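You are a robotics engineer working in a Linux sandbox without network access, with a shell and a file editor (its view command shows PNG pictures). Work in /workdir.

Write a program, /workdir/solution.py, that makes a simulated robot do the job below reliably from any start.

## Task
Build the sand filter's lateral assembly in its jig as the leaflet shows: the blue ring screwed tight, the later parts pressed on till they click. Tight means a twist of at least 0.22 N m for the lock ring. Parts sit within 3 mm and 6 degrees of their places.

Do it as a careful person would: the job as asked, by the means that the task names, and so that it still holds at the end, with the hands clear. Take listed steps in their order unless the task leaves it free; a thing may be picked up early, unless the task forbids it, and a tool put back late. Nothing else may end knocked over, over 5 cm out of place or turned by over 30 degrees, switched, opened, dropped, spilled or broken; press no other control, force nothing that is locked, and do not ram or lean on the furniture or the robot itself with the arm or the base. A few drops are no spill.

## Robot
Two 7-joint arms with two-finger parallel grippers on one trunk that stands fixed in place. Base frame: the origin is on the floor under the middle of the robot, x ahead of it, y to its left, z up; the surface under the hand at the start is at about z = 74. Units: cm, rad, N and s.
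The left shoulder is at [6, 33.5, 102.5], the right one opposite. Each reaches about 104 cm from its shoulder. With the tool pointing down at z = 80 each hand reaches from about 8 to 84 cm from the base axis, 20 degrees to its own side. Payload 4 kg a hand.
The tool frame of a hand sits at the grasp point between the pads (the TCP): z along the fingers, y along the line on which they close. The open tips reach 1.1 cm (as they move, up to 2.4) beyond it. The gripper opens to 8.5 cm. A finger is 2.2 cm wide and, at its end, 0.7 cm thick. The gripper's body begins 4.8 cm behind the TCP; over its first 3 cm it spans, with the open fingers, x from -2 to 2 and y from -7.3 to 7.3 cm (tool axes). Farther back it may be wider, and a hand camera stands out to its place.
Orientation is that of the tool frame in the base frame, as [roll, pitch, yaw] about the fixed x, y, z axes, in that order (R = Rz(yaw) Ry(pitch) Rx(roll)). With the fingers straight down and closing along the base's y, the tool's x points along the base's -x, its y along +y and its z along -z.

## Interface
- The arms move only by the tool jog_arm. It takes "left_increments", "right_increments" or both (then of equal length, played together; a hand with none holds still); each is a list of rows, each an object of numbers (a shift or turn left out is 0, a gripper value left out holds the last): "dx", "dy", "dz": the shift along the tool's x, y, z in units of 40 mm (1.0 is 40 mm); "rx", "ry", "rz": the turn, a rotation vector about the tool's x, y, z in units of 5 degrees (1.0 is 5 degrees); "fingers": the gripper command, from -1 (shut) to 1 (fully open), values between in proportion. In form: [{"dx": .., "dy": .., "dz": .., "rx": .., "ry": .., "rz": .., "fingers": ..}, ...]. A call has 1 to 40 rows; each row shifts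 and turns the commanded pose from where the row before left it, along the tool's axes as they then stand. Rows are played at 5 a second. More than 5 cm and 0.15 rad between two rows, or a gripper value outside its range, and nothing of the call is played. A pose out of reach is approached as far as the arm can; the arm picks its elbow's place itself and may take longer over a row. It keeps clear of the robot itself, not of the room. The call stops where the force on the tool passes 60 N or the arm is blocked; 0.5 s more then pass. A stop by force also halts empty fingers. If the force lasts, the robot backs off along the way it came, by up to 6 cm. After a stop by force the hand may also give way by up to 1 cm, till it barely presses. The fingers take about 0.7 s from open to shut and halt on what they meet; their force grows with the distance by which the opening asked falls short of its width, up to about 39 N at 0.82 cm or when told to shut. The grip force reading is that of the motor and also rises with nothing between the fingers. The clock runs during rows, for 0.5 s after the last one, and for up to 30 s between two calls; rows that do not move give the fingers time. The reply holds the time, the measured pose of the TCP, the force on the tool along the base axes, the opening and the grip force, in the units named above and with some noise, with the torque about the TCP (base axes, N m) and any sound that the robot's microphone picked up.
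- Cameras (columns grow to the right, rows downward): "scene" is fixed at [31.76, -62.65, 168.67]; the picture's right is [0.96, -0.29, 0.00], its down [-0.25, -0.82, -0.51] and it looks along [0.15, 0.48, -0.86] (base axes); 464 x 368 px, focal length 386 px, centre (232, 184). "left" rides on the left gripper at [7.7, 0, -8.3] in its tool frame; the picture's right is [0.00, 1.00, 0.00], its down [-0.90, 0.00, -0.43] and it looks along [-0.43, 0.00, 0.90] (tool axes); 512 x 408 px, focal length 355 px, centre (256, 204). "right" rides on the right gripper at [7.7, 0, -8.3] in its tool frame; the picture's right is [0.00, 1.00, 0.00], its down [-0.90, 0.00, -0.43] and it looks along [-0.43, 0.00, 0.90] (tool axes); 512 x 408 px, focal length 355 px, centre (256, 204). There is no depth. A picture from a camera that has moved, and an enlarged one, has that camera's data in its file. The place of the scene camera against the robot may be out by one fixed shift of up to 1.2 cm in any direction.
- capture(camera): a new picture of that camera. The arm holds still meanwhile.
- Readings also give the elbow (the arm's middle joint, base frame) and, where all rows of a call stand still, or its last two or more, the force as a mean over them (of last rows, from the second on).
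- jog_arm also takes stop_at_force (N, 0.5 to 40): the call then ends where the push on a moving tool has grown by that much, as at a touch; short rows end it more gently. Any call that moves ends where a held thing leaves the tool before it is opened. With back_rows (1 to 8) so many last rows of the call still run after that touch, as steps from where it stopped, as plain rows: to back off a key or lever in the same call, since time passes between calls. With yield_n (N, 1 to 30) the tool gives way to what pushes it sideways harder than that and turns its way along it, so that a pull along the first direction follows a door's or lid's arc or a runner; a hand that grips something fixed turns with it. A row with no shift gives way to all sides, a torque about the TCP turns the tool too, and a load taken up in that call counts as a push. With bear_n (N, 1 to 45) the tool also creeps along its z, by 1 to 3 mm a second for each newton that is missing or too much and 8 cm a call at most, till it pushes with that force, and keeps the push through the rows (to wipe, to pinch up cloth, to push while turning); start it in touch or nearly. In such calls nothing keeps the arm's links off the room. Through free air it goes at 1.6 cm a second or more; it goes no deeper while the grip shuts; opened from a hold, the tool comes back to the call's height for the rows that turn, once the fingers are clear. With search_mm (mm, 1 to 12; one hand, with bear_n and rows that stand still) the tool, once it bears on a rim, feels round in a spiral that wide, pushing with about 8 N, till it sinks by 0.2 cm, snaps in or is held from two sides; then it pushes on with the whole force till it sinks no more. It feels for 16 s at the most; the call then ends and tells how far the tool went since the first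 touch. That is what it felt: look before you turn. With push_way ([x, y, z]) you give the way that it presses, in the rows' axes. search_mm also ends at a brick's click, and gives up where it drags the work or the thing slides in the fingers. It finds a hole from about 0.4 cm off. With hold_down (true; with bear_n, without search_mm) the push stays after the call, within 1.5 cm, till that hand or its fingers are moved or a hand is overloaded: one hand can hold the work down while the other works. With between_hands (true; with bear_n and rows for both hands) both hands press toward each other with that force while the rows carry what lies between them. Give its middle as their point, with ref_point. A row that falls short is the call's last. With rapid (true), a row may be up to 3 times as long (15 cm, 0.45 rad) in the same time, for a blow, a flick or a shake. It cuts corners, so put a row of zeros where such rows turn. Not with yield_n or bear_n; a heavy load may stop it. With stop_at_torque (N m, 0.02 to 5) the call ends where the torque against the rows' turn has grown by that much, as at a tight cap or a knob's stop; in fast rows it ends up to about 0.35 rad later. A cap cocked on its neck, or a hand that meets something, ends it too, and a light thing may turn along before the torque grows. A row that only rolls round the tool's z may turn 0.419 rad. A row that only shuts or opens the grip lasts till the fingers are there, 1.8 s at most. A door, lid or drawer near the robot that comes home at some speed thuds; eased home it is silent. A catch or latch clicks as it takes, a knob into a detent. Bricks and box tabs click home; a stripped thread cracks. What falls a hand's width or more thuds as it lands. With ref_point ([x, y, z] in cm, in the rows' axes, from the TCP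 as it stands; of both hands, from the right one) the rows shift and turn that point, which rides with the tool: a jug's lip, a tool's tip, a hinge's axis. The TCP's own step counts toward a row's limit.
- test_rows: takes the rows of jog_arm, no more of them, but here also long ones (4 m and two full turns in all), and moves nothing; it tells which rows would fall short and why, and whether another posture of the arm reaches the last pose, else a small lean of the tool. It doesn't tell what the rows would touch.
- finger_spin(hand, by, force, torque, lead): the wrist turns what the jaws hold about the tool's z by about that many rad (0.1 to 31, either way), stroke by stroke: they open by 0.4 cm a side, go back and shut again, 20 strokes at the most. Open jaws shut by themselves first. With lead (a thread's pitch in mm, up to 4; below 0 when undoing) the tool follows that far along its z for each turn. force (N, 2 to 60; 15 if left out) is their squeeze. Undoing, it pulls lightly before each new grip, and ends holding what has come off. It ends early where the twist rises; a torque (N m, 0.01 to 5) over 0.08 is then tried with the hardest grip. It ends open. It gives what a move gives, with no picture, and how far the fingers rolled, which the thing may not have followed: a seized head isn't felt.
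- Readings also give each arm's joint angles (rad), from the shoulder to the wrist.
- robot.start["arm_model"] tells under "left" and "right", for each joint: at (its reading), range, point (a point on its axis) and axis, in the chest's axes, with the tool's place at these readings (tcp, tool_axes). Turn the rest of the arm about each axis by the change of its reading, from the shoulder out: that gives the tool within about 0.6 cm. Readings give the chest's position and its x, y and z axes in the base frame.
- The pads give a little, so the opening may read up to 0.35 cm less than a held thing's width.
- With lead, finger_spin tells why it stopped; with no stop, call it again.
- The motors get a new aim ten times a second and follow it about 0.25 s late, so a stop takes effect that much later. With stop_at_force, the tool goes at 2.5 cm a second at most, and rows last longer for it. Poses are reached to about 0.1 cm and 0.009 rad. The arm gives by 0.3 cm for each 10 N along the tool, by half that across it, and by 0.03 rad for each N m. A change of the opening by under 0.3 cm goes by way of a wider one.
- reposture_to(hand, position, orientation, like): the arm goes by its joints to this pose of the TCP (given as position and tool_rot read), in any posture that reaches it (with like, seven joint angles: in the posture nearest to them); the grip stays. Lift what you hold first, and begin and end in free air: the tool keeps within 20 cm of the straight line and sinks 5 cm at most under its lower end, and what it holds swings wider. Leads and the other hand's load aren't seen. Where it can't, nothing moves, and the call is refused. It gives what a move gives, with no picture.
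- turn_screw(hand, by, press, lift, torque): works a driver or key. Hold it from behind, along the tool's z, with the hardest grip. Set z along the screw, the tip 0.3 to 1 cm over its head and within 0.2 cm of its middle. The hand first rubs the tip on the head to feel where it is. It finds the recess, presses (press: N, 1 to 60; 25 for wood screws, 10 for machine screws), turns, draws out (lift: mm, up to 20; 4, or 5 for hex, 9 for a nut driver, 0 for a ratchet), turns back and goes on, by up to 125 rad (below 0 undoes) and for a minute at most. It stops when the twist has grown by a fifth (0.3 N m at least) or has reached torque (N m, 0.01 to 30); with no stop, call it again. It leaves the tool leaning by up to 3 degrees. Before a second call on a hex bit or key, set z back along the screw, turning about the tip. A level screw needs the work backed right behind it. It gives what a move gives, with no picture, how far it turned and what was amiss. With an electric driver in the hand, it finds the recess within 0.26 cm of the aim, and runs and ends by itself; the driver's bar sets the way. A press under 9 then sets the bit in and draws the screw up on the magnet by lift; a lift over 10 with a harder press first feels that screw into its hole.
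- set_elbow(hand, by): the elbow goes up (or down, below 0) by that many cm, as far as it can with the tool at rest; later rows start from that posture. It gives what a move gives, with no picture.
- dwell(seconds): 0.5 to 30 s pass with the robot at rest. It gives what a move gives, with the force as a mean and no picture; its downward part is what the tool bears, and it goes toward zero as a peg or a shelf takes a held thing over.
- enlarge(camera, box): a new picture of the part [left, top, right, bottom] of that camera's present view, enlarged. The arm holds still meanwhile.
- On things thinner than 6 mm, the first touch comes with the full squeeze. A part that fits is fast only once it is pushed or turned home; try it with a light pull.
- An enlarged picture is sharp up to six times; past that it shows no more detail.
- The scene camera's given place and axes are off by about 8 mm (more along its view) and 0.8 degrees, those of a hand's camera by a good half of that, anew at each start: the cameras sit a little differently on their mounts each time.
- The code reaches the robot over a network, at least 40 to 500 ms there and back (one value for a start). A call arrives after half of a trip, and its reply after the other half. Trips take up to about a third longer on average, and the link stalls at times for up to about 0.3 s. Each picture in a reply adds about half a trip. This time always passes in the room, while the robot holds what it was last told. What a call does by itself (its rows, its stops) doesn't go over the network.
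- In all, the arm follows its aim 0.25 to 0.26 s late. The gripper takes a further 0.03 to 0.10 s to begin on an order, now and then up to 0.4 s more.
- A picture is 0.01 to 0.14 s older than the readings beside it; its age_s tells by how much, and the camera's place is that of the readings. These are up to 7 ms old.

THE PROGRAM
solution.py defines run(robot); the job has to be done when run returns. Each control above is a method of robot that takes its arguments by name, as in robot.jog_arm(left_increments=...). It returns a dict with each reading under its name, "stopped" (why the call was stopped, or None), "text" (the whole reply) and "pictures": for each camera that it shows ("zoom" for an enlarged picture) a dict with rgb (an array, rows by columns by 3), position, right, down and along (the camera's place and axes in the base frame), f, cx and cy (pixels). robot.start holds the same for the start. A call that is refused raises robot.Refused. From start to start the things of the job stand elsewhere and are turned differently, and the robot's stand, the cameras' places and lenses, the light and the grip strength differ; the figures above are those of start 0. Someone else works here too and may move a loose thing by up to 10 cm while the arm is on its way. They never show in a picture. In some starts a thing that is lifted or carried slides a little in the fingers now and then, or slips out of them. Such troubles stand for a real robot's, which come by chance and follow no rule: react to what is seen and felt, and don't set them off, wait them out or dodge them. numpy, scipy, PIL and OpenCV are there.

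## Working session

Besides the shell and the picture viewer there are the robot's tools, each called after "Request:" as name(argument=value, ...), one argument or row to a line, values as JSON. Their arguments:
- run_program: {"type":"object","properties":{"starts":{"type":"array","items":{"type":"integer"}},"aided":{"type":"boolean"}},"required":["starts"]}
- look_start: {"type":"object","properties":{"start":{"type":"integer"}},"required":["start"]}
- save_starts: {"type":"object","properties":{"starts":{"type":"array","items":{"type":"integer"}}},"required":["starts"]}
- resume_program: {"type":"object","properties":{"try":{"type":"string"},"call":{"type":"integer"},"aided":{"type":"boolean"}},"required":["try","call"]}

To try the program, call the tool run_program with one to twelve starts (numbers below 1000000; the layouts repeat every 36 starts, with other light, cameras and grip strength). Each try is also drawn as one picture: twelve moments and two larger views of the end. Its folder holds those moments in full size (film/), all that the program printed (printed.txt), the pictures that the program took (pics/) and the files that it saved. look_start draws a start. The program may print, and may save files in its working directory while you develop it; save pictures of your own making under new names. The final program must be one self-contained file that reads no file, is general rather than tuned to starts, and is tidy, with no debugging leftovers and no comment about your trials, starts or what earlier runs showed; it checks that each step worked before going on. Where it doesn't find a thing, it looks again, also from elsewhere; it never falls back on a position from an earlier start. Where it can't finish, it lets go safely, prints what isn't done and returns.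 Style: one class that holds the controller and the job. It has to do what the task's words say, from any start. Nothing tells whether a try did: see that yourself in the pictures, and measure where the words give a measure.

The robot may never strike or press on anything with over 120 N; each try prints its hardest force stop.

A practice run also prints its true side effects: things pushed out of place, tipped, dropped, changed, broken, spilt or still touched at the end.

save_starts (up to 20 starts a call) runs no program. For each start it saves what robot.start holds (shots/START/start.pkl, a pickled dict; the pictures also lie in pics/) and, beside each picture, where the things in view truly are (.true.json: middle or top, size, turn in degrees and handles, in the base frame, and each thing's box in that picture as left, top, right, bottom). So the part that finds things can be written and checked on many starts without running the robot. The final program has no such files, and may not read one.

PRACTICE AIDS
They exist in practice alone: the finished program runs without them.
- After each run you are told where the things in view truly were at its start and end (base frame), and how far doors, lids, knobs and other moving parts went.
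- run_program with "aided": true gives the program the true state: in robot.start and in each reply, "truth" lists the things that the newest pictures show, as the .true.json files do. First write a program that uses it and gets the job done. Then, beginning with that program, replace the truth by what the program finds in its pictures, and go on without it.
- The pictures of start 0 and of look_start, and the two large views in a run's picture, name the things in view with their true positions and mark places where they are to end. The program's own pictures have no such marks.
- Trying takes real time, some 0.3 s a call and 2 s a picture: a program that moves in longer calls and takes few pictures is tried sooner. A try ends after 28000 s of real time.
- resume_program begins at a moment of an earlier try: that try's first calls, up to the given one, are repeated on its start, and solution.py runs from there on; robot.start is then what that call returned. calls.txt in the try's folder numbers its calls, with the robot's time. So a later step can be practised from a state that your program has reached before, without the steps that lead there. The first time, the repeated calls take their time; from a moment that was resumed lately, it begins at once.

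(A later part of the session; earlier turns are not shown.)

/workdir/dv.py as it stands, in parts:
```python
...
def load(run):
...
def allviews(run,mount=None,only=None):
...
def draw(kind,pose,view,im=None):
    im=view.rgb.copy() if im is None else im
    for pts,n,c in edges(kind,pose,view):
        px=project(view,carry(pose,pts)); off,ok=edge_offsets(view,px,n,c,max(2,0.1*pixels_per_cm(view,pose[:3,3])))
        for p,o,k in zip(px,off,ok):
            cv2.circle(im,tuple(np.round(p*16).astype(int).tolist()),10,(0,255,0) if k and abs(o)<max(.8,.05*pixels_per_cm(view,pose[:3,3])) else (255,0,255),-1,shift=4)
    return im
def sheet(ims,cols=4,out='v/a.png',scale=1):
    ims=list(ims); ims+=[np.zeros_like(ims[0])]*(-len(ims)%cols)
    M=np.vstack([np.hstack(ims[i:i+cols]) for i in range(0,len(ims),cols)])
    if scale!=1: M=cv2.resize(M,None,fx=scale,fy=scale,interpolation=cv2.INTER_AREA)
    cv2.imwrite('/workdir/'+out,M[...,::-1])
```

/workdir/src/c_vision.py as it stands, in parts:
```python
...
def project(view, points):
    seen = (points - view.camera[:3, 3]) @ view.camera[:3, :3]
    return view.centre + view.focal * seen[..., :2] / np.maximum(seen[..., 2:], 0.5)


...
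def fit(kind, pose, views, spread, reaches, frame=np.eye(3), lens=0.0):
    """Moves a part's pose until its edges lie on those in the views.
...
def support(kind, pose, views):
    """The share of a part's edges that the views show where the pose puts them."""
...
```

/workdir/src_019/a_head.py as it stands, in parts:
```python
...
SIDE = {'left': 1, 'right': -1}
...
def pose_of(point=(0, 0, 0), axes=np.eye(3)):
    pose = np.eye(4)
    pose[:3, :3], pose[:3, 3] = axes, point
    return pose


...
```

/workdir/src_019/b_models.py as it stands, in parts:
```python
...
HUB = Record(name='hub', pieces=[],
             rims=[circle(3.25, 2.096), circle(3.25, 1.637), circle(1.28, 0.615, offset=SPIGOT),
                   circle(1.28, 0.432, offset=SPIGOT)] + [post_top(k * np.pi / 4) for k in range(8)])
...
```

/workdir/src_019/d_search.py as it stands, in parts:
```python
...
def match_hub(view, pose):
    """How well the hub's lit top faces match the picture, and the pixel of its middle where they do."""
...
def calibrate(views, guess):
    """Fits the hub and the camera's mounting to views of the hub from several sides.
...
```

```bash
cd /workdir && cat > t24.py <<'E'
from dv import *
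ims=[]
for st in (1,5,6,7,9,13,18,19):
    run=f'020_start{st}'; d,L=load(run); hubt=[t for e in L for t in e[3].get('truth') or [] if t['name']=='filter hub'][0]['centre']
    V=[v for v in allviews(run,None,range(17,34)) if v.zoom and v.hand=='right'][:7]
    hub,mount,share=calibrate(V[:6],pose_of(np.array(hubt)+(.3,-.2,0)))
    far=V[6]; far.camera=far.camera@mount
    p=fit(HUB,hub,[far],np.array([.5,.5,.5,.001,.001,.001]),(0.5,.3,.2,.12,.08))
    print(st,round(share,2),mount[:3,3],'far support',round(support(HUB,hub,[far]),2),'shift in cam',(p-hub)[:3,3]@far.camera[:3,:3],round(support(HUB,p,[far]),2),match_hub(far,hub),project(far,hub[:3,3]))
    ims.append(draw(HUB,hub,far))
sheet(ims,4)
E
python3 t24.py
```

```text
1 0.89 [0.197 0.1   0.159] far support 0.34 shift in cam [-0.061  0.116 -0.129] 0.75 (0.17588812112808228, array([367.215, 255.732])) [242.998 184.866]
5 0.9 [-0.375  0.256 -1.41 ] far support 0.33 shift in cam [-0.081 -0.126  0.102] 0.79 (0.17269916832447052, array([289.548, 207.673])) [290.97  210.316]
6 0.9 [ 0.104 -0.212  0.082] far support 0.68 shift in cam [ 0.041 -0.029  0.023] 0.78 (0.15274548530578613, array([238.403, 218.864])) [237.429 219.658]
7 0.9 [-0.048  0.509  0.262] far support 0.39 shift in cam [-0.005 -0.079 -0.027] 0.8 (0.1366785615682602, array([306.213, 263.039])) [260.197 195.746]
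9 0.89 [ 0.046 -0.108 -0.006] far support 0.43 shift in cam [-0.017  0.062 -0.108] 0.78 (0.17137615382671356, array([255.958, 225.577])) [256.901 224.333]
13 0.88 [-0.664 -0.376 -0.6  ] far support 0.28 shift in cam [ 0.096  0.127 -0.141] 0.78 (0.17581449449062347, array([288.153, 195.784])) [285.337 193.489]
18 0.89 [ 0.072 -0.152 -0.117] far support 0.72 shift in cam [-0.059 -0.026 -0.121] 0.79 (0.14418268203735352, array([236.728, 261.421])) [248.282 223.291]
19 0.89 [ 0.461  0.345 -0.257] far support 0.66 shift in cam [-0.07   0.027 -0.069] 0.8 (0.16238254308700562, array([236.065, 193.537])) [236.554 193.276]
```

View /workdir/v/a.png

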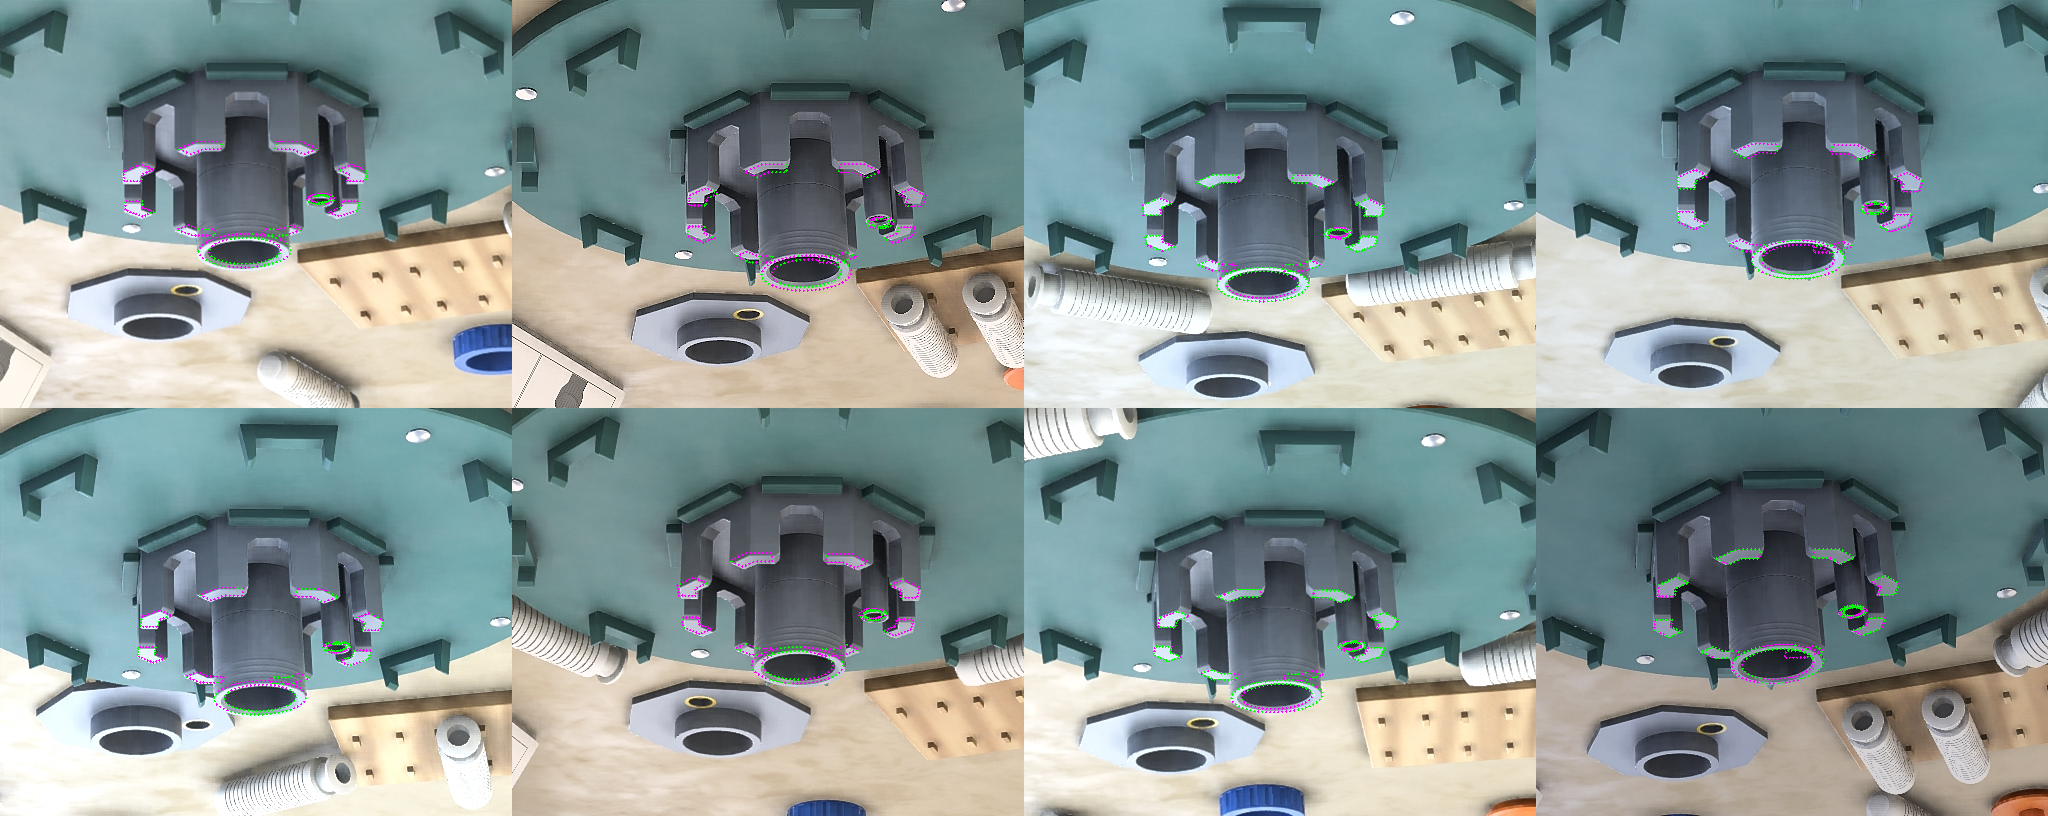

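```bash
cd /workdir && cat > t21.py <<'E'
from dv import *
for run in sorted(glob.glob('runs/019_*')+glob.glob('runs/018_*')):
    d,L=load(run[5:]); out=[]
    for h in SIDE:
        J=np.array([r[h+'_joint angles'] for n,name,kw,r in L if 'left_position' in r])
        out.append(f"{h[0]} j1 {J[:,0].min():.1f}..{J[:,0].max():.1f} j2 {J[:,1].min():.2f} j3 {J[:,2].min():.1f}..{J[:,2].max():.1f} flip {np.sum((J[:,1]<-.15)&(abs(J[:,2])>1.2))}")
    print(run[5:],*out,sep=' | ')
d,L=load('020_start5')
for i,(n,name,kw,r) in enumerate(L):
    if name=='reposture_to': print(n,kw,r['clock']-[e[3]['clock'] for e in L[:i] if 'clock' in e[3]][-1],r['text'][-300:]); break
print(L[0][3]['arm_model'])
E
python3 t21.py
```

```text
018_start1 | l j1 -1.2..0.6 j2 -0.33 j3 -1.2..0.3 flip 0 | r j1 -1.0..1.4 j2 0.12 j3 -0.9..0.9 flip 0
018_start10 | l j1 -0.9..0.9 j2 -0.10 j3 -0.5..0.8 flip 0 | r j1 -0.9..1.1 j2 0.12 j3 -1.3..0.7 flip 0
018_start11 | l j1 -0.6..1.0 j2 0.12 j3 -0.7..0.6 flip 0 | r j1 -1.0..0.7 j2 0.13 j3 -0.9..0.3 flip 0
018_start14 | l j1 -1.1..0.9 j2 0.13 j3 -1.0..0.2 flip 0 | r j1 -1.0..0.9 j2 -0.17 j3 -1.1..0.5 flip 0
018_start15 | l j1 -3.0..1.1 j2 -1.19 j3 -2.5..1.2 flip 35 | r j1 -0.2..1.3 j2 0.07 j3 -0.1..1.1 flip 0
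018_start17 | l j1 -0.4..1.3 j2 -0.06 j3 -0.9..1.2 flip 0 | r j1 -1.1..1.3 j2 0.12 j3 -1.1..1.0 flip 0
018_start2 | l j1 -1.0..1.0 j2 -0.20 j3 -1.6..0.8 flip 1 | r j1 -0.9..0.7 j2 0.07 j3 -0.7..0.3 flip 0
018_start4 | l j1 -1.0..1.2 j2 -0.07 j3 -1.2..0.5 flip 0 | r j1 -0.5..1.2 j2 -0.05 j3 -0.8..0.8 flip 0
018_start5 | l j1 -3.1..0.3 j2 -1.38 j3 -2.6..-0.5 flip 223 | r j1 -0.6..1.4 j2 0.07 j3 -0.6..1.2 flip 0
018_start7 | l j1 -1.0..0.9 j2 0.12 j3 -1.0..0.7 flip 0 | r j1 -1.5..0.7 j2 -0.62 j3 -2.0..0.7 flip 0
018_start8 | l j1 -1.2..3.1 j2 -1.28 j3 -0.6..2.1 flip 54 | r j1 -0.7..1.6 j2 0.10 j3 -0.7..0.9 flip 0
018_start9 | l j1 -2.5..1.3 j2 -1.35 j3 -2.4..2.3 flip 6 | r j1 -0.6..1.1 j2 0.12 j3 -0.7..0.4 flip 0
019_start1 | l j1 -1.1..0.7 j2 -0.21 j3 -1.2..0.7 flip 0 | r j1 -1.0..1.0 j2 0.12 j3 -1.8..0.2 flip 0
019_start12 | l j1 -0.9..0.9 j2 0.11 j3 -1.0..0.5 flip 0 | r j1 -0.7..0.9 j2 0.11 j3 -0.8..0.4 flip 0
019_start13 | l j1 -0.5..1.2 j2 0.09 j3 -0.7..1.2 flip 0 | r j1 -1.1..0.7 j2 0.14 j3 -1.1..0.5 flip 0
019_start14 | l j1 -0.8..1.3 j2 0.07 j3 -0.9..1.2 flip 0 | r j1 -0.9..1.0 j2 -0.14 j3 -1.1..0.8 flip 0
019_start16 | l j1 -0.6..0.9 j2 0.12 j3 -0.7..0.6 flip 0 | r j1 -0.8..0.8 j2 0.12 j3 -0.7..0.2 flip 0
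019_start3 | l j1 -1.0..1.0 j2 -0.06 j3 -1.2..1.2 flip 0 | r j1 -0.4..1.6 j2 -0.71 j3 -0.9..1.5 flip 1
019_start4 | l j1 -0.9..0.9 j2 -0.87 j3 -1.2..0.5 flip 1 | r j1 -0.7..1.0 j2 -0.46 j3 -0.9..0.9 flip 0
019_start5 | l j1 -3.0..0.4 j2 -1.31 j3 -2.4..-0.2 flip 192 | r j1 -0.5..1.1 j2 0.02 j3 -0.9..0.8 flip 0
019_start6 | l j1 -1.0..0.9 j2 0.07 j3 -1.3..0.7 flip 0 | r j1 -0.8..1.2 j2 -0.34 j3 -1.0..0.6 flip 0
019_start7 | l j1 -0.7..1.0 j2 -0.03 j3 -1.2..1.1 flip 0 | r j1 -3.1..0.7 j2 -1.38 j3 -2.9..0.1 flip 408
019_start8 | l j1 -3.1..1.0 j2 -1.33 j3 -2.7..0.6 flip 112 | r j1 -1.0..1.3 j2 -0.06 j3 -0.9..1.0 flip 0
019_start9 | l j1 -3.0..0.3 j2 -1.29 j3 -2.6..-0.3 flip 142 | r j1 -0.5..2.6 j2 -0.65 j3 -0.6..1.8 flip 13
49 {'hand': 'left', 'position': [45.06, 30.41, 122.0], 'orientation': [3.141, 0.002, -3.14], 'like': [-0.813, 0.688, -1.614, 1.555, 0.688, 1.609, 2.36]} 11.300000000000011 , -0.8]
right_torque: [-0.02, 0.0, -0.02]
right_gripper_width: 8.49
right_grasp_force: 0.0
right_joint angles: [-0.618, 0.407, 0.707, 1.508, -0.639, 1.864, -0.614]
right_elbow: [19.59, -43.5, 140.67]
chest position: [0.02, 0.01, 102.47]
chest axes: [[1.0, 0.0, 0.0], [0.0, 1.0, 0.0], [0.0, 0.0, 1.0]]
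{'left': {'at': [-0.81402, 0.68679, -1.61373, 1.55526, 0.68714, 1.60884, 2.36003], 'range': [[-3.05433, 3.05433], [-2.19911, 2.19911], [-3.05433, 3.05433], [0.03491, 2.53073], [-3.05433, 3.05433], [-2.04204, 2.04204], [-3.05433, 3.05433]], 'point': [[6.0, 33.0, -12.84], [5.61, 33.37, 0.0], [14.3, 43.51, 16.27], [23.1, 52.87, 32.94], [37.55, 37.88, 34.16], [45.06, 30.42, 34.58], [45.07, 30.4, 17.83]], 'axis': [[0.0, 0.0, -1.0], [-0.7271, 0.6866, 0.0], [0.4353, 0.461, 0.7733], [0.5616, 0.5323, -0.6335], [0.7103, -0.7028, 0.0392], [0.7033, 0.7109, 0.0004], [0.0011, -0.0005, -1.0]], 'slides': [False, False, False, False, False, False, False], 'tcp': [45.08, 30.39, 3.63], 'tool_axes': [[-1.0, -0.0014, -0.0011], [-0.0014, 1.0, -0.0005], [0.0011, -0.0005, -1.0]]}, 'right': {'at': [0.18815, 0.4112, -0.52395, 1.44007, 0.20665, 1.34513, 2.4199], 'range': [[-3.05433, 3.05433], [-2.19911, 2.19911], [-3.05433, 3.05433], [0.03491, 2.53073], [-3.05433, 3.05433], [-2.04204, 2.04204], [-3.05433, 3.05433]], 'point': [[6.0, -33.0, -12.84], [6.1, -33.53, 0.0], [14.48, -32.58, 19.28], [22.35, -30.52, 38.69], [37.21, -16.6, 34.16], [44.94, -9.77, 31.79], [44.93, -9.75, 15.05]], 'axis': [[0.0, 0.0, 1.0], [-0.1871, 0.9823, 0.0], [-0.3927, -0.0748, -0.9166], [-0.6125, 0.7648, 0.2], [-0.7314, -0.6443, 0.2237], [-0.661, 0.7504, 0.0], [-0.0001, 0.0, 1.0]], 'slides': [False, False, False, False, False, False, False], 'tcp': [44.93, -9.75, 0.84], 'tool_axes': [[-1.0, -0.0005, -0.0001], [-0.0005, 1.0, 0.0], [0.0001, 0.0, -1.0]]}}
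```

```bash
cd /workdir && ls && wc -l src/*.py && cat src/a_head.py src/b_models.py
```

```text
base0.py
base1.py
build.py
cal0_left.npy
cal0_right.npy
cal1.py
cal2.py
cals.pkl
col.py
dev_log.py
dev_rec.py
dev_survey.py
dv.py
ed.py
exp1.py
exp2.py
expc.py
geo.py
lg.py
m1.py
m2.py
mkcal.py
mont.py
pics
runs
shots
solution.py
src
src_018
src_019
start0
t1.py
t10.py
t11.py
t12.py
t13.py
t14.py
t15.py
t16.py
t17.py
t18.py
t19.py
t2.py
t20.py
t21.py
t22.py
t23.py
t24.py
t3.py
t4.py
t5.py
t6.py
t7.py
t8.py
t9.py
t_dims.py
tab.py
v
  146 src/a_head.py
  136 src/b_models.py
  224 src/c_vision.py
  208 src/d_search.py
   97 src/d_terrain.py
  297 src/e_control.py
  356 src/f_job.py
 1464 total
"""Builds the sand filter's lateral assembly in its jig, in the order of the leaflet.

Each hand camera is first calibrated on the hub, then the table is surveyed. Every part is
measured by fitting its model to the edges in the pictures: where it lies, how it sits in the
fingers and, once let go, whether it sits in its place.
Units are cm, rad and N. A pose is a 4 x 4 matrix; a part's origin is its middle, its z its axis.
"""
from contextlib import suppress
from itertools import product
from types import SimpleNamespace as Record

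import cv2
import numpy as np
from scipy.ndimage import map_coordinates
from scipy.optimize import least_squares
from scipy.spatial.transform import Rotation

AHEAD, LEFT, UP = np.eye(3)
FLIP = np.diag([1.0, -1.0, -1.0, 1.0])
SIDE = {'left': 1, 'right': -1}
OTHER = {'left': 'right', 'right': 'left'}


# ---------------------------------------------------------------- geometry

def unit(vector):
    return vector / np.linalg.norm(vector, axis=-1, keepdims=True)


def dot(a, b):
    return np.sum(a * b, axis=-1)


def level(azimuth):
    return np.array([np.cos(azimuth), np.sin(azimuth), 0.0])


def bearing(vector):
    return np.arctan2(vector[1], vector[0])


def wrap(angle):
    return (angle + np.pi) % (2 * np.pi) - np.pi


def angle_between(a, b):
    return np.arctan2(np.linalg.norm(np.cross(a, b), axis=-1), dot(a, b))


def turn(vector):
    return Rotation.from_rotvec(vector).as_matrix()


def turn_vector(matrix):
    return Rotation.from_matrix(matrix).as_rotvec()


def swing(a, b):
    """The rotation vector of the shortest turn from direction a to direction b."""
    axis = np.cross(a, b)
    return angle_between(a, b) * (unit(axis) if np.linalg.norm(axis) > 1e-9 else AHEAD)


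def pose_of(point=(0, 0, 0), axes=np.eye(3)):
    pose = np.eye(4)
    pose[:3, :3], pose[:3, 3] = axes, point
    return pose


def inverse(pose):
    return pose_of(-pose[:3, 3] @ pose[:3, :3], pose[:3, :3].T)


def shifted(pose, shift):
    return pose_of(pose[:3, 3] + shift, pose[:3, :3])


def backed(pose, distance):
    return shifted(pose, -distance * pose[:3, 2])


def spun(angle):
    return pose_of(axes=turn(UP * angle))


def level_spin(pose):
    """The spin about a pose's z that brings its x as far up as it goes."""
    return spun(np.arctan2(pose[2, 1], pose[2, 0]) if abs(pose[2, 2]) < 0.9 else 0)


def carry(pose, points):
    return points @ pose[:3, :3].T + pose[:3, 3]


def gap(a, b):
    return np.linalg.norm(a[:3, 3] - b[:3, 3])


def rows_between(a, b):
    """How many rows of jog_arm it takes from one pose to another."""
    return max(gap(a, b) / 4.5, np.linalg.norm(turn_vector(a[:3, :3].T @ b[:3, :3])) / 0.145)


def subdivided(last, poses):
    """The poses that follow last, with more between those that are too far apart for one row."""
    for pose in poses:
        count = max(int(np.ceil(rows_between(last, pose) - 1e-6)), 1)
        twist = turn_vector(last[:3, :3].T @ pose[:3, :3])
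        for share in np.arange(1, count + 1) / count:
            yield pose_of(last[:3, 3] + share * (pose - last)[:3, 3], last[:3, :3] @ turn(share * twist))
        last = pose


def thinned(poses):
    """The poses without those that one row can pass over."""
    kept = [poses[0]]
    for pose, following in zip(poses[1:], poses[2:]):
        if rows_between(kept[-1], following) > 1:
            kept.append(pose)
    return kept + [poses[-1]]


def tool_axes(azimuth, lean):
    """Fingers down with the camera toward azimuth, then turned by the rotation vector lean."""
    return turn(lean) @ np.column_stack([level(azimuth), level(azimuth - np.pi / 2), -UP])


def azimuth_and_lean(pose):
    lean = swing(-UP, pose[:3, 2])
    return bearing(turn(-lean) @ pose[:3, 0]), lean


def circle(height, radius, corners=48, offset=0.0):
    angles = np.arange(corners) * 2 * np.pi / corners
    return np.column_stack([offset + radius * np.cos(angles), radius * np.sin(angles), np.full(corners, height)])


def resample(loop, lengths, spacing):
    """Evenly spaced points on a closed polyline, and the number of the side that each lies on."""
    ends = np.concatenate([[0], np.cumsum(lengths)])
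    spots = np.arange(spacing / 2, ends[-1], spacing)
    sides = np.searchsorted(ends, spots) - 1
    share = ((spots - ends[sides]) / lengths[sides])[:, None]
    return loop[sides] * (1 - share) + np.roll(loop, -1, axis=0)[sides] * share, sides


# ---------------------------------------------------------------- the hand

WRIST, UPPER_ARM, FOREARM = 31.0, 42.1, 31.45
FINGER_PLAY = 1.3       # by so much the fingers open wider than the part that they take


def tip_reach(opening):
    """How far the finger tips stand beyond the TCP."""
    return np.sqrt(5.715 ** 2 - (opening / 2 - 0.5) ** 2) - 3.26


def hand_boxes(opening):
    """The hand as boxes [low, high] in the tool frame: first the fingers, then the rest."""
    half, tip = opening / 2, tip_reach(opening)
    finger = [((-1.1, half, tip - 3.8), (1.1, half + 0.75, tip)),
              ((-1.1, half + 0.7, tip - 4.0), (1.1, half + 1.45, tip - 0.7)),
              ((-1.95, half + 0.2, -6.0), (1.95, half + 3.1, tip - 3.5))]
    boxes = []
    for (x0, y0, z0), (x1, y1, z1) in finger:
        boxes += [((x0, y0, z0), (x1, y1, z1)), ((x0, -y1, z0), (x1, -y0, z1))]
    boxes += [((-2.0, -7.0, -10.0), (2.0, 7.0, -4.8)),          # knuckles
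              ((-4.4, -4.4, -36.0), (4.4, 4.4, -7.8)),          # palm and wrist
              ((4.0, -2.3, -13.0), (11.0, 2.3, -7.0)),          # camera
              ((4.0, -4.6, -22.0), (9.5, 4.6, -13.0))]          # the wrist's own camera housing
    return np.array(boxes)


def box_points(boxes, spacing):
    """Points all over the surfaces of the boxes."""
    points = []
    for low, high in boxes:
        axes = [np.linspace(a, b, int(np.ceil((b - a) / spacing)) + 1) for a, b in zip(low, high)]
        lattice = np.array(list(product(*axes)))
        points.append(lattice[np.any((lattice == low) | (lattice == high), axis=1)])
    return np.vstack(points)


# ---------------------------------------------------------------- the parts

def piece(colour, *profile, corners=48):
    """A convex piece of a part: the hull of the circles (height, radius) about its axis."""
    return Record(colour=colour, profile=np.array(profile),
                  points=np.vstack([circle(height, radius, corners) for height, radius in profile]))


def grip(station, slant, bite, width):
    """The tool's pose on a part, slanted from its upper end, the tips bite cm past its axis at station."""
    axes = turn(LEFT * slant) @ FLIP[:3, :3]
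    return pose_of(UP * station + axes[:, 2] * (bite - tip_reach(width)), axes)


def make_grips(points, width, floor, stations, depths):
    """Grips from the upper end down to floor and grips from the side, and what speaks against each."""
    grips = [(grip(floor + 1.1 * abs(np.sin(slant)), slant, 0, width), 4 * slant ** 2)
             for slant in (np.radians(np.arange(-30, 31, 10)) if floor is not None else ())]
    for station, depth, slant in product(stations, depths, np.radians([45, 60, 75, 90, 105, 120, 135])):
        sine, cosine = np.sin(slant), abs(np.cos(slant))
        pose = grip(station, slant, (depth - 1.1 * cosine) / sine, width)
        drawback = 0.5 / depth + 0.8 * cosine / depth + 0.2 * abs(station - stations[0])
        grips += [(pose, drawback), (pose @ spun(np.pi), drawback)]
    palm = box_points(hand_boxes(width)[4:], 0.8)

    def leaves_room(pose):
        spots = carry(pose, palm)
        return not np.any((np.hypot(*spots[:, :2].T) < width / 2 + 0.4) & (abs(spots[:, 2]) < points[:, 2].max() + 0.4))

    return [np.array(column) for column in zip(*(entry for entry in grips if leaves_room(entry[0])))]


def make_kind(name, pieces, rims, seats, entry, width, floor=None, stations=(), depths=(), clicks=False):
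    """A kind of part.

    rims are edges within its outline, seen from where they run anticlockwise; seats are its poses on
    the hub, entry the height over a seat at which it first meets the assembly, width its width between the fingers.
    """
    points = np.vstack([body.points for body in pieces])
    grips, drawbacks = make_grips(points, width, floor, stations, depths)
    return Record(name=name, pieces=pieces, rims=rims, seats=seats, entry=entry, width=width, clicks=clicks,
                  grips=grips, drawbacks=drawbacks, colour=pieces[0].colour, points=points,
                  half_length=points[:, 2].max(), radius=points[:, 0].max())


def post_top(azimuth):
    """The top face of the hub's post at that corner of the octagon."""
    a, b = level(azimuth - np.pi / 8), level(azimuth + np.pi / 8)
    to_a, to_b = np.cross(UP, a), np.cross(b, UP)
    return np.array([5.5 * a + 1.18 * to_a, 5.953 * level(azimuth), 5.5 * b + 1.18 * to_b,
                     4.7 * b + 1.18 * to_b, 5.087 * level(azimuth), 4.7 * a + 1.18 * to_a]) + 0.3 * UP


SPIGOT = 3.7            # from the hub's axis, along its x
HUB_HEIGHT = 4.5        # of its middle over the table
JIG_RADIUS, JIG_HEIGHT = 15.8, 1.2
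THREAD_LENGTH, THREAD_PITCH_MM, TIGHT_TORQUE = 0.9, 3, 0.3
SLOTS = [turn(UP * (k + 0.5) * np.pi / 4) for k in range(8)]
HUB = Record(name='hub', pieces=[],
             rims=[circle(3.25, 2.096), circle(3.25, 1.637), circle(1.28, 0.615, offset=SPIGOT),
                   circle(1.28, 0.432, offset=SPIGOT)] + [post_top(k * np.pi / 4) for k in range(8)])

LATERAL = make_kind(
    'lateral',
    [piece('white', (-3.99, 1.3), (4.69, 1.3), (5.13, 1.18), (5.42, 0.8)),
     piece('white', (-5.23, 0.9), (-3.99, 0.9)), piece('white', (-5.42, 1.25), (-5.23, 1.25))],
    rims=[], seats=[pose_of(slot @ (9.73, 0, -1.35), slot @ np.column_stack([UP, -LEFT, AHEAD])) for slot in SLOTS],
    entry=3.05, width=2.6, stations=(0, -1.4, 1.2), depths=(0.7, 0.35))
COVER = make_kind(
    'hub cover', [piece('grey', (-0.9, 5.91), (-0.37, 5.91), corners=8), piece('grey', (-0.37, 2.7), (0.9, 2.7))],
    rims=[circle(0.9, 2.7), circle(0.9, 2.18), circle(-0.38, 0.94, offset=SPIGOT), circle(-0.38, 0.725, offset=SPIGOT)],
    seats=[pose_of((0, 0, 1.2))], entry=3.0, width=5.4, floor=-0.2)
RING = make_kind(
    'lock ring', [piece('blue', (-0.8, 2.9), (0.8, 2.9))],
    rims=[circle(0.8, 2.15)], seats=[pose_of((0, 0, 3.8))], entry=0.3, width=5.8, floor=-0.45)
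TUBE = make_kind(
    'air bleed tube', [piece('yellow', (-6.25, 0.365), (6.13, 0.365), (6.25, 0.31)),
                       piece('black', (4.87, 0.59), (5.47, 0.59))],
    rims=[], seats=[pose_of((SPIGOT, 0, 4.9))], entry=2.7, width=1.2, floor=3.5, stations=(5.0,), depths=(0.35,),
    clicks=True)
SCREEN = make_kind(
    'bleed screen', [piece('red', (-1.3, 0.8), (1.1, 0.8), (1.3, 0.6))],
    rims=[circle(1.3, 0.6), circle(-1.3, 0.8)[::-1], circle(-1.3, 0.42)[::-1]], seats=[pose_of((SPIGOT, 0, 11.7))], entry=0.75, width=1.6, floor=-0.8,
    stations=(0.2,), depths=(0.5,), clicks=True)
STANDPIPE = make_kind(
    'standpipe', [piece('white', (-9.5, 1.6), (9.5, 1.6)), piece('blue', (6.7, 1.9), (7.3, 1.9))],
    rims=[circle(9.5, 1.6), circle(9.5, 1.25), circle(-9.5, 1.25)[::-1]], seats=[pose_of((0, 0, 9.2))], entry=3.6, width=3.2, floor=7.5,
    stations=(3.5, 1.0, -1.5), depths=(1.1, 0.6), clicks=True)
CUP = make_kind(
    'diffuser cup', [piece('black', (-0.4, 1.98), (1.14, 2.79), (2.5, 2.79)), piece('black', (-2.5, 1.98), (-0.4, 1.98))],
    rims=[circle(2.5, 2.79), circle(2.5, 2.5), circle(-2.5, 1.65)[::-1]], seats=[pose_of((0, 0, 19.2))], entry=2.0, width=5.6, floor=0.6,
    stations=(1.6,), depths=(1.4,), clicks=True)
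SHIELD = make_kind(
    'sand shield', [piece('orange', (-0.84, 2.8), (-0.6, 2.8), (-0.37, 2.53)), piece('orange', (-1.4, 2.26), (-0.84, 2.4)),
                    piece('orange', (-0.37, 0.89), (1.13, 0.89), (1.4, 0.73))],
    rims=[circle(1.4, 0.73)], seats=[pose_of((0, 0, 22.5))], entry=0.6, width=1.8, floor=-0.2, clicks=True)
KINDS = (LATERAL, COVER, RING, TUBE, SCREEN, STANDPIPE, CUP, SHIELD)
```

```bash
cd /workdir && cat src/e_control.py
```

```text
# ---------------------------------------------------------------- the robot at work

SPINS = np.array([spun(angle) for angle in np.arange(48) * np.pi / 24])
STANDOFF = 4.5          # from a grip to where the hand stands to look at the part
PATIENCE = 8            # setbacks that one step of the leaflet may meet


class Assembler:
    """Moves the arms, keeps what is known about the table and builds the assembly."""

    def __init__(self, robot):
        self.robot, self.reply = robot, robot.start
        self.shoulder, self.lens, self.mount, self.tint, self.optics = {}, {}, {}, {}, {}
        for hand in SIDE:
            picture = robot.start['pictures'][hand]
            self.shoulder[hand] = np.add(robot.start['chest position'], robot.start['arm_model'][hand]['point'][1])
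            self.lens[hand] = inverse(self.tool(hand)) @ camera_pose(picture)
            self.optics[hand] = picture
            self.mount[hand] = np.eye(4)
            self.tint[hand] = table_tint([picture['rgb']])
        self.hub, self.hub_seen_by = None, {}
        self.table = 74.0
        self.heights, self.bare = np.full(MAP_SHAPE, self.table + TALLEST, np.float32), None
        self.loose, self.seated, self.held, self.clicked = [], [], None, False
        self.parked, self.surveys, self.done = set(), 0, []

    # ------------------------------------------------------------ the arms

    def tool(self, hand):
        axes = Rotation.from_euler('xyz', self.reply[hand + '_tool_rot']).as_matrix()
        return pose_of(self.reply[hand + '_position'], axes)

    def width(self, hand):
        return self.reply[hand + '_gripper_width']

    def posture(self, hand, poses):
        """With the elbow up: the wrist's distance from the shoulder, the forearm's twist, the bend and the roll."""
        camera, side, fingers, point = np.moveaxis(poses[..., :3, :], -1, 0)
        reach = point - WRIST * fingers - self.shoulder[hand]
        distance = np.linalg.norm(reach, axis=-1)
        across = unit(np.cross(UP, reach))
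        cosine = np.clip((distance ** 2 + FOREARM ** 2 - UPPER_ARM ** 2) / (2 * distance * FOREARM), -1, 1)[..., None]
        forearm = unit(cosine * reach - np.sqrt(1 - cosine ** 2) * np.cross(reach, across))
        hinge = np.cross(forearm, fingers)
        twist = angle_between(hinge, across)
        sense = np.where(twist < 2.2, 1, -1)
        outward = np.cross(fingers, hinge)
        return (distance, twist, sense * angle_between(forearm, fingers),
                np.arctan2(sense * dot(outward, side), sense * dot(outward, camera)))

    def strain(self, hand, poses):
        """Nothing in an easy posture, about 1 at the edge of the arm's range and steeply more past it."""
        distance, twist, bend, roll = self.posture(hand, poses)
        from_other = poses[..., :2, 3] - self.shoulder[OTHER[hand]][:2]
        room = np.minimum(*(np.linalg.norm(from_other - back * poses[..., :2, 2], axis=-1) for back in (0, WRIST)))
        excess = np.array([(distance - 66) / 6, (32 - distance) / 6, (twist - 0.9) / 0.9, (bend - 1.55) / 0.35,
                           (0.65 - bend) / 0.4, (abs(roll) - 2.1) / 0.6, (38 - room) / 10])
        return np.sum(np.maximum(excess, 0) ** 2 + 60 * np.maximum(excess - 1, 0), axis=0)

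    def eased(self, hand, pose):
        """The pose, leaned out or in about the TCP as far as the arm's range demands."""
        leans = np.linspace(-0.9, 0.9, 181)
        poses = np.repeat(pose[None], len(leans), axis=0)
        poses[:, :3, :3] = turn(np.outer(leans, unit(np.cross(pose[:3, 3] - self.shoulder[hand], UP)))) @ pose[:3, :3]
        distance, _, bend, _ = self.posture(hand, poses)
        excess = np.maximum([(distance - 72) / 20, (26 - distance) / 20, bend - 1.88], 0).sum(axis=0)
        return poses[np.argmin(100 * excess + abs(leans))]

    def route(self, hand, start, goal, step=4.0):
        """Poses along a straight line, turning the way round that the wrist's range allows."""
        (azimuth, lean), (last_azimuth, last_lean) = azimuth_and_lean(start), azimuth_and_lean(goal)
        shift, sweep = goal[:3, 3] - start[:3, 3], wrap(last_azimuth - azimuth)

        def between(share):
            return pose_of(start[:3, 3] + share * shift,
                           tool_axes(azimuth + share * sweep, lean + share * (last_lean - lean)))

        if abs(sweep) + np.linalg.norm(last_lean - lean) + np.hypot(*shift[:2]) / 30 > 0.4:
            rolls = np.unwrap(self.posture(hand, np.array([between(share) for share in np.linspace(0, 1, 16)]))[3])
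            roll = -SIDE[hand] * self.reply[hand + '_joint angles'][6]
            roll += wrap(rolls[0] - roll) + rolls[-1] - rolls[0]
            sweep -= 2 * np.pi * round(roll / (2 * np.pi))
        turning = abs(sweep) + np.linalg.norm(last_lean - lean)
        count = int(np.ceil(max(np.linalg.norm(shift) / step, turning / 0.14, 1)))
        return [between(share) for share in np.arange(1, count + 1) / count]

    def play(self, hand, poses, opening=None, **options):
        """Leads the tool through the poses; tells whether it went all the way."""
        while poses:
            rows, last = [], self.tool(hand)
            poses = list(subdivided(last, poses))
            for pose in poses[:40]:
                step, last = inverse(last) @ pose, pose
                values = np.concatenate([step[:3, 3] / 4, np.degrees(turn_vector(step[:3, :3])) / 5])
                rows.append(dict(zip(('dx', 'dy', 'dz', 'rx', 'ry', 'rz'), values.round(6).tolist())))
            if opening is not None:
                rows[0]['fingers'] = float(min(opening / 4.25 - 1, 1))
            self.reply, poses = self.robot.jog_arm(**{hand + '_increments': rows}, **options), poses[40:]
            self.clicked |= 'snap' in self.reply['text']
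            if self.reply['stopped'] or rows_between(last, self.tool(hand)) > 0.4:
                return False
        return True

    def glide(self, hand, goal, step=4.0, **options):
        return self.play(hand, self.route(hand, self.tool(hand), goal, step) + [goal], **options)

    def settle(self, hand, goal, tolerance=0.1):
        """Takes up the play in the joints: nudges the tool until it stands at a goal close by."""
        for _ in range(3):
            error = inverse(goal) @ self.tool(hand)
            if np.hypot(gap(goal, self.tool(hand)), 6 * np.linalg.norm(turn_vector(error[:3, :3]))) > tolerance:
                self.glide(hand, goal, 1.0)

    def set_fingers(self, hand, opening):
        self.play(hand, [self.tool(hand)] * 2, opening)

    def way(self, hand, goal, opening):
        """Poses up, across and down to the goal that clear everything; a held part is kept low where it can be."""
        points = box_points(hand_boxes(max(self.width(hand), opening or 0)), 2.0)
        if self.held:
            corner = self.held.kind.points.max(axis=0)
            points = np.vstack([points, carry(self.held.hold, box_points([(-corner, corner)], 1.5))])
        ground = np.maximum(with_parts(self.heights, self.loose + self.seated).wide, self.table + 3) + 2.5
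        start = self.tool(hand)
        across = [start] + self.route(hand, start, pose_of((*goal[:2, 3], start[2, 3]), goal[:3, :3]), 2.0)
        heights = np.full(len(across), -np.inf)
        heights[0], heights[-1] = start[2, 3], goal[2, 3]
        steps = np.arange(len(across))
        sag = abs(steps[:, None] - steps) * (3.0 if self.held else 0.0)
        poses = np.array(across)
        for _ in range(3):
            heights = np.max(np.maximum(heights, poses[:, 2, 3] + sinking(ground, poses, points).max(axis=1)) - sag, axis=1)
            poses = np.array([self.eased(hand, pose_of((*pose[:2, 3], height), pose[:3, :3]))
                              for pose, height in zip(across, heights)])
        up = self.route(hand, start, pose_of(poses[0, :3, 3], start[:3, :3]), 3.0)
        down = self.route(hand, pose_of(poses[-1, :3, 3], goal[:3, :3]), goal, 3.0)
        return [self.eased(hand, pose) for pose in up] + thinned(poses) + [self.eased(hand, pose) for pose in down]

    def travel(self, hand, goal, opening=None):
        """Brings the tool to the goal over whatever is in between; tells whether it got there."""
        for _ in range(2):
            if self.play(hand, self.way(hand, goal, opening) + [goal] * 2, opening):
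                return True
            if self.reply['stopped']:
                break
            self.untangle(hand)
        return False

    def untangle(self, hand):
        """Lifts the tool clear and takes the arm back to the posture that it began with."""
        start, tool = self.robot.start, self.tool(hand)
        home = [*start[hand + '_position'][:2], self.table + 48]
        for point in ((*tool[:2, 3], max(tool[2, 3], self.table + 44)), home):
            self.play(hand, [self.eased(hand, pose) for pose in self.route(hand, self.tool(hand), pose_of(point, tool[:3, :3]))])
            if self.tool(hand)[2, 3] < self.table + 35:
                return
        with suppress(self.robot.Refused):
            self.reply = self.robot.reposture_to(hand=hand, position=home, orientation=start[hand + '_tool_rot'],
                                                 like=start[hand + '_joint angles'])

    def park(self, hand):
        """Takes the hand out to its side, from where its camera watches the jig."""
        if hand not in self.parked:
            point, outward = self.shoulder[hand] + np.array([28, 22 * SIDE[hand], 6]), 1.95 * SIDE[hand]
            self.travel(hand, pose_of(point, tool_axes(outward, -0.65 * level(outward - np.pi / 2))), 8.5)
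            self.parked.add(hand)

    def use(self, hand):
        """Gives the hand the whole table to itself."""
        self.park(OTHER[hand])
        self.parked.discard(hand)

    # ------------------------------------------------------------ looking

    def look(self, hand, point=None, radius=None):
        """A view through the hand's camera; with a point, enlarged to what lies within radius of it."""
        if point is None:
            picture = self.robot.capture(camera=hand)['pictures'][hand]
        else:
            optics = self.optics[hand]
            seen = carry(inverse(self.tool(hand) @ self.lens[hand] @ self.mount[hand]), point)
            half = np.array([optics['cx'], optics['cy']])
            span = half * np.clip(radius / seen[2] * optics['f'] / half[1], 0.2, 1)
            middle = np.clip(half + optics['f'] * seen[:2] / seen[2], span, 2 * half - span)
            box = np.round(np.concatenate([middle - span, middle + span])).astype(int).tolist()
            picture = self.robot.enlarge(camera=hand, box=box)['pictures']['zoom']
        return make_view(picture, self.mount[hand], self.tint[hand], self.tool(hand), self.width(hand))

    def look_at(self, hand, kind, pose):
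        return self.look(hand, pose[:3, 3], max(kind.half_length, kind.radius) + 3)

    def vantage(self, hand, point, distance, roll=0.0, lean=0.0, sway=0.0, aside=0.0):
        """An easy pose from which the camera sees the point, aside cm off the middle of its picture."""
        heading = bearing(point - self.shoulder[hand])
        target = carry(self.lens[hand], np.array([aside, -0.1 * distance, distance]))
        poses = []
        for outward in np.arange(-0.3, 0.8, 0.1):
            axes = tool_axes(heading + roll, outward * level(heading - np.pi / 2) + sway * level(heading))
            pose = pose_of(point - axes @ target, axes)
            poses.append((self.strain(hand, pose) + 2 * (outward - lean) ** 2, pose))
        return self.eased(hand, min(poses, key=lambda entry: entry[0])[1])

    def look_around(self, point, radius=None):
        """Views of a point from three sides by the better placed hand, enlarged if a radius is given."""
        poses = {hand: np.array([self.vantage(hand, point, 46, 0, lean, sway)
                                 for lean, sway in ((0.2, -0.3), (0.75, 0), (0.2, 0.3))]) for hand in SIDE}
        hand = min(SIDE, key=lambda hand: self.strain(hand, poses[hand]).sum() + 0.7 * (hand in self.parked)
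                   - 0.03 * SIDE[hand] * point[1])
        self.use(hand)
        views = []
        for pose in poses[hand]:
            self.travel(hand, pose, 8.5)
            views.append(self.look(hand, point, radius) if radius else self.look(hand))
        return views

    def survey(self):
        """Views of the whole table, each time from somewhat different places."""
        sway, views = (0, 0.2, -0.2)[self.surveys % 3], []
        self.surveys += 1
        for hand in SIDE:
            self.use(hand)
            for x, y, lean in ((45, 43, 0.15), (46, 13, 0.15), (71, 11, 0.45), (70, 40, 0.45)):
                self.travel(hand, self.vantage(hand, np.array([x, SIDE[hand] * y, self.table]), 54, 0, lean, sway), 8.5)
                views.append(self.look(hand))
                views[-1].hand = hand
        return views

    def calibrate_hand(self, hand, jig, extra):
        """Finds the hub and the true mounting of the hand's camera; tells whether the views agree on them."""
        guess, views = pose_of(jig + UP * (HUB_HEIGHT - JIG_HEIGHT)), []
        self.use(hand)
        for distance, roll, lean, sway, aside in ((37, 0, 0.7, 0, 0), (48, -0.9, 0.1, 0, -10), (38, -1.9, 0.2, 0.4, 0),
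                                                  (34, 0, 0, 0, 0), (38, 1.9, 0.2, -0.4, 0), (48, 0.9, 0.1, 0, 10)):
            self.travel(hand, self.vantage(hand, guess[:3, 3], distance + 4 * extra, roll, lean, sway + 0.1 * extra, aside))
            views.append(self.look(hand, guess[:3, 3], 9.5))
        self.park(hand)
        views.append(self.look(hand, guess[:3, 3], 9.5))
        hub, mount, share = calibrate(views, guess)
        if share > LIKELY:
            self.hub_seen_by[hand], self.mount[hand] = hub, mount
        return share > LIKELY

    def inspect(self, part):
        """Measures a part anew in enlarged views from several sides; tells whether it is what it seemed."""
        kind = part.kind
        views = self.look_around(part.pose[:3, 3], max(kind.half_length, kind.radius) + 3)
        part.pose, score = refine_any_way(kind, part.pose, views)
        return score > LIKELY

    def take_stock(self, views):
        """Brings the list of loose parts up to date with the views."""
        def still_there(part):
            seen = showing(views, part.pose)
            return len(seen) < 2 or refine(part.kind, part.pose, seen)[1] > 0.6 * part.score

        self.loose = [part for part in self.loose if still_there(part)]
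        for kind in reversed(KINDS):
            for part in detect(kind, views, self.hub, self.loose + self.seated) if self.missing(kind) else ():
                known = self.loose + self.seated
                if self.missing(kind) and distinct(part, known):
                    if part.score > CERTAIN or self.inspect(part) and distinct(part, known):
                        self.loose.append(part)

    def missing(self, kind):
        return len(kind.seats) > sum(part.kind is kind for part in self.loose + self.seated)

    def map_all(self, views):
        self.take_stock(views)
        self.heights, self.bare = map_table(views, self.hub, self.loose + self.seated)

    def find_again(self, part):
        """Looks about the place where a part was last seen, and then everywhere."""
        self.loose = [other for other in self.loose if other is not part]
        count = sum(other.kind is part.kind for other in self.loose)
        self.take_stock(self.look_around(np.append(part.pose[:2, 3], self.table + 3)))
        if sum(other.kind is part.kind for other in self.loose) <= count:
            self.map_all(self.survey())

    def get_bearings(self):
        """Finds the jig, calibrates both cameras on the hub and maps the table."""
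        for _ in range(3):
            views = self.survey()
            jig = find_jig(views, self.table)
            if jig is not None:
                break
        else:
            return False
        for hand in reversed(SIDE):
            if not any(self.calibrate_hand(hand, jig, extra) for extra in range(3)):
                return False
        for view in views:
            view.camera = view.camera @ self.mount[view.hand]
        self.hub = self.hub_seen_by['left']
        self.table = self.hub[2, 3] - HUB_HEIGHT
        self.map_all(views)
        return True
```

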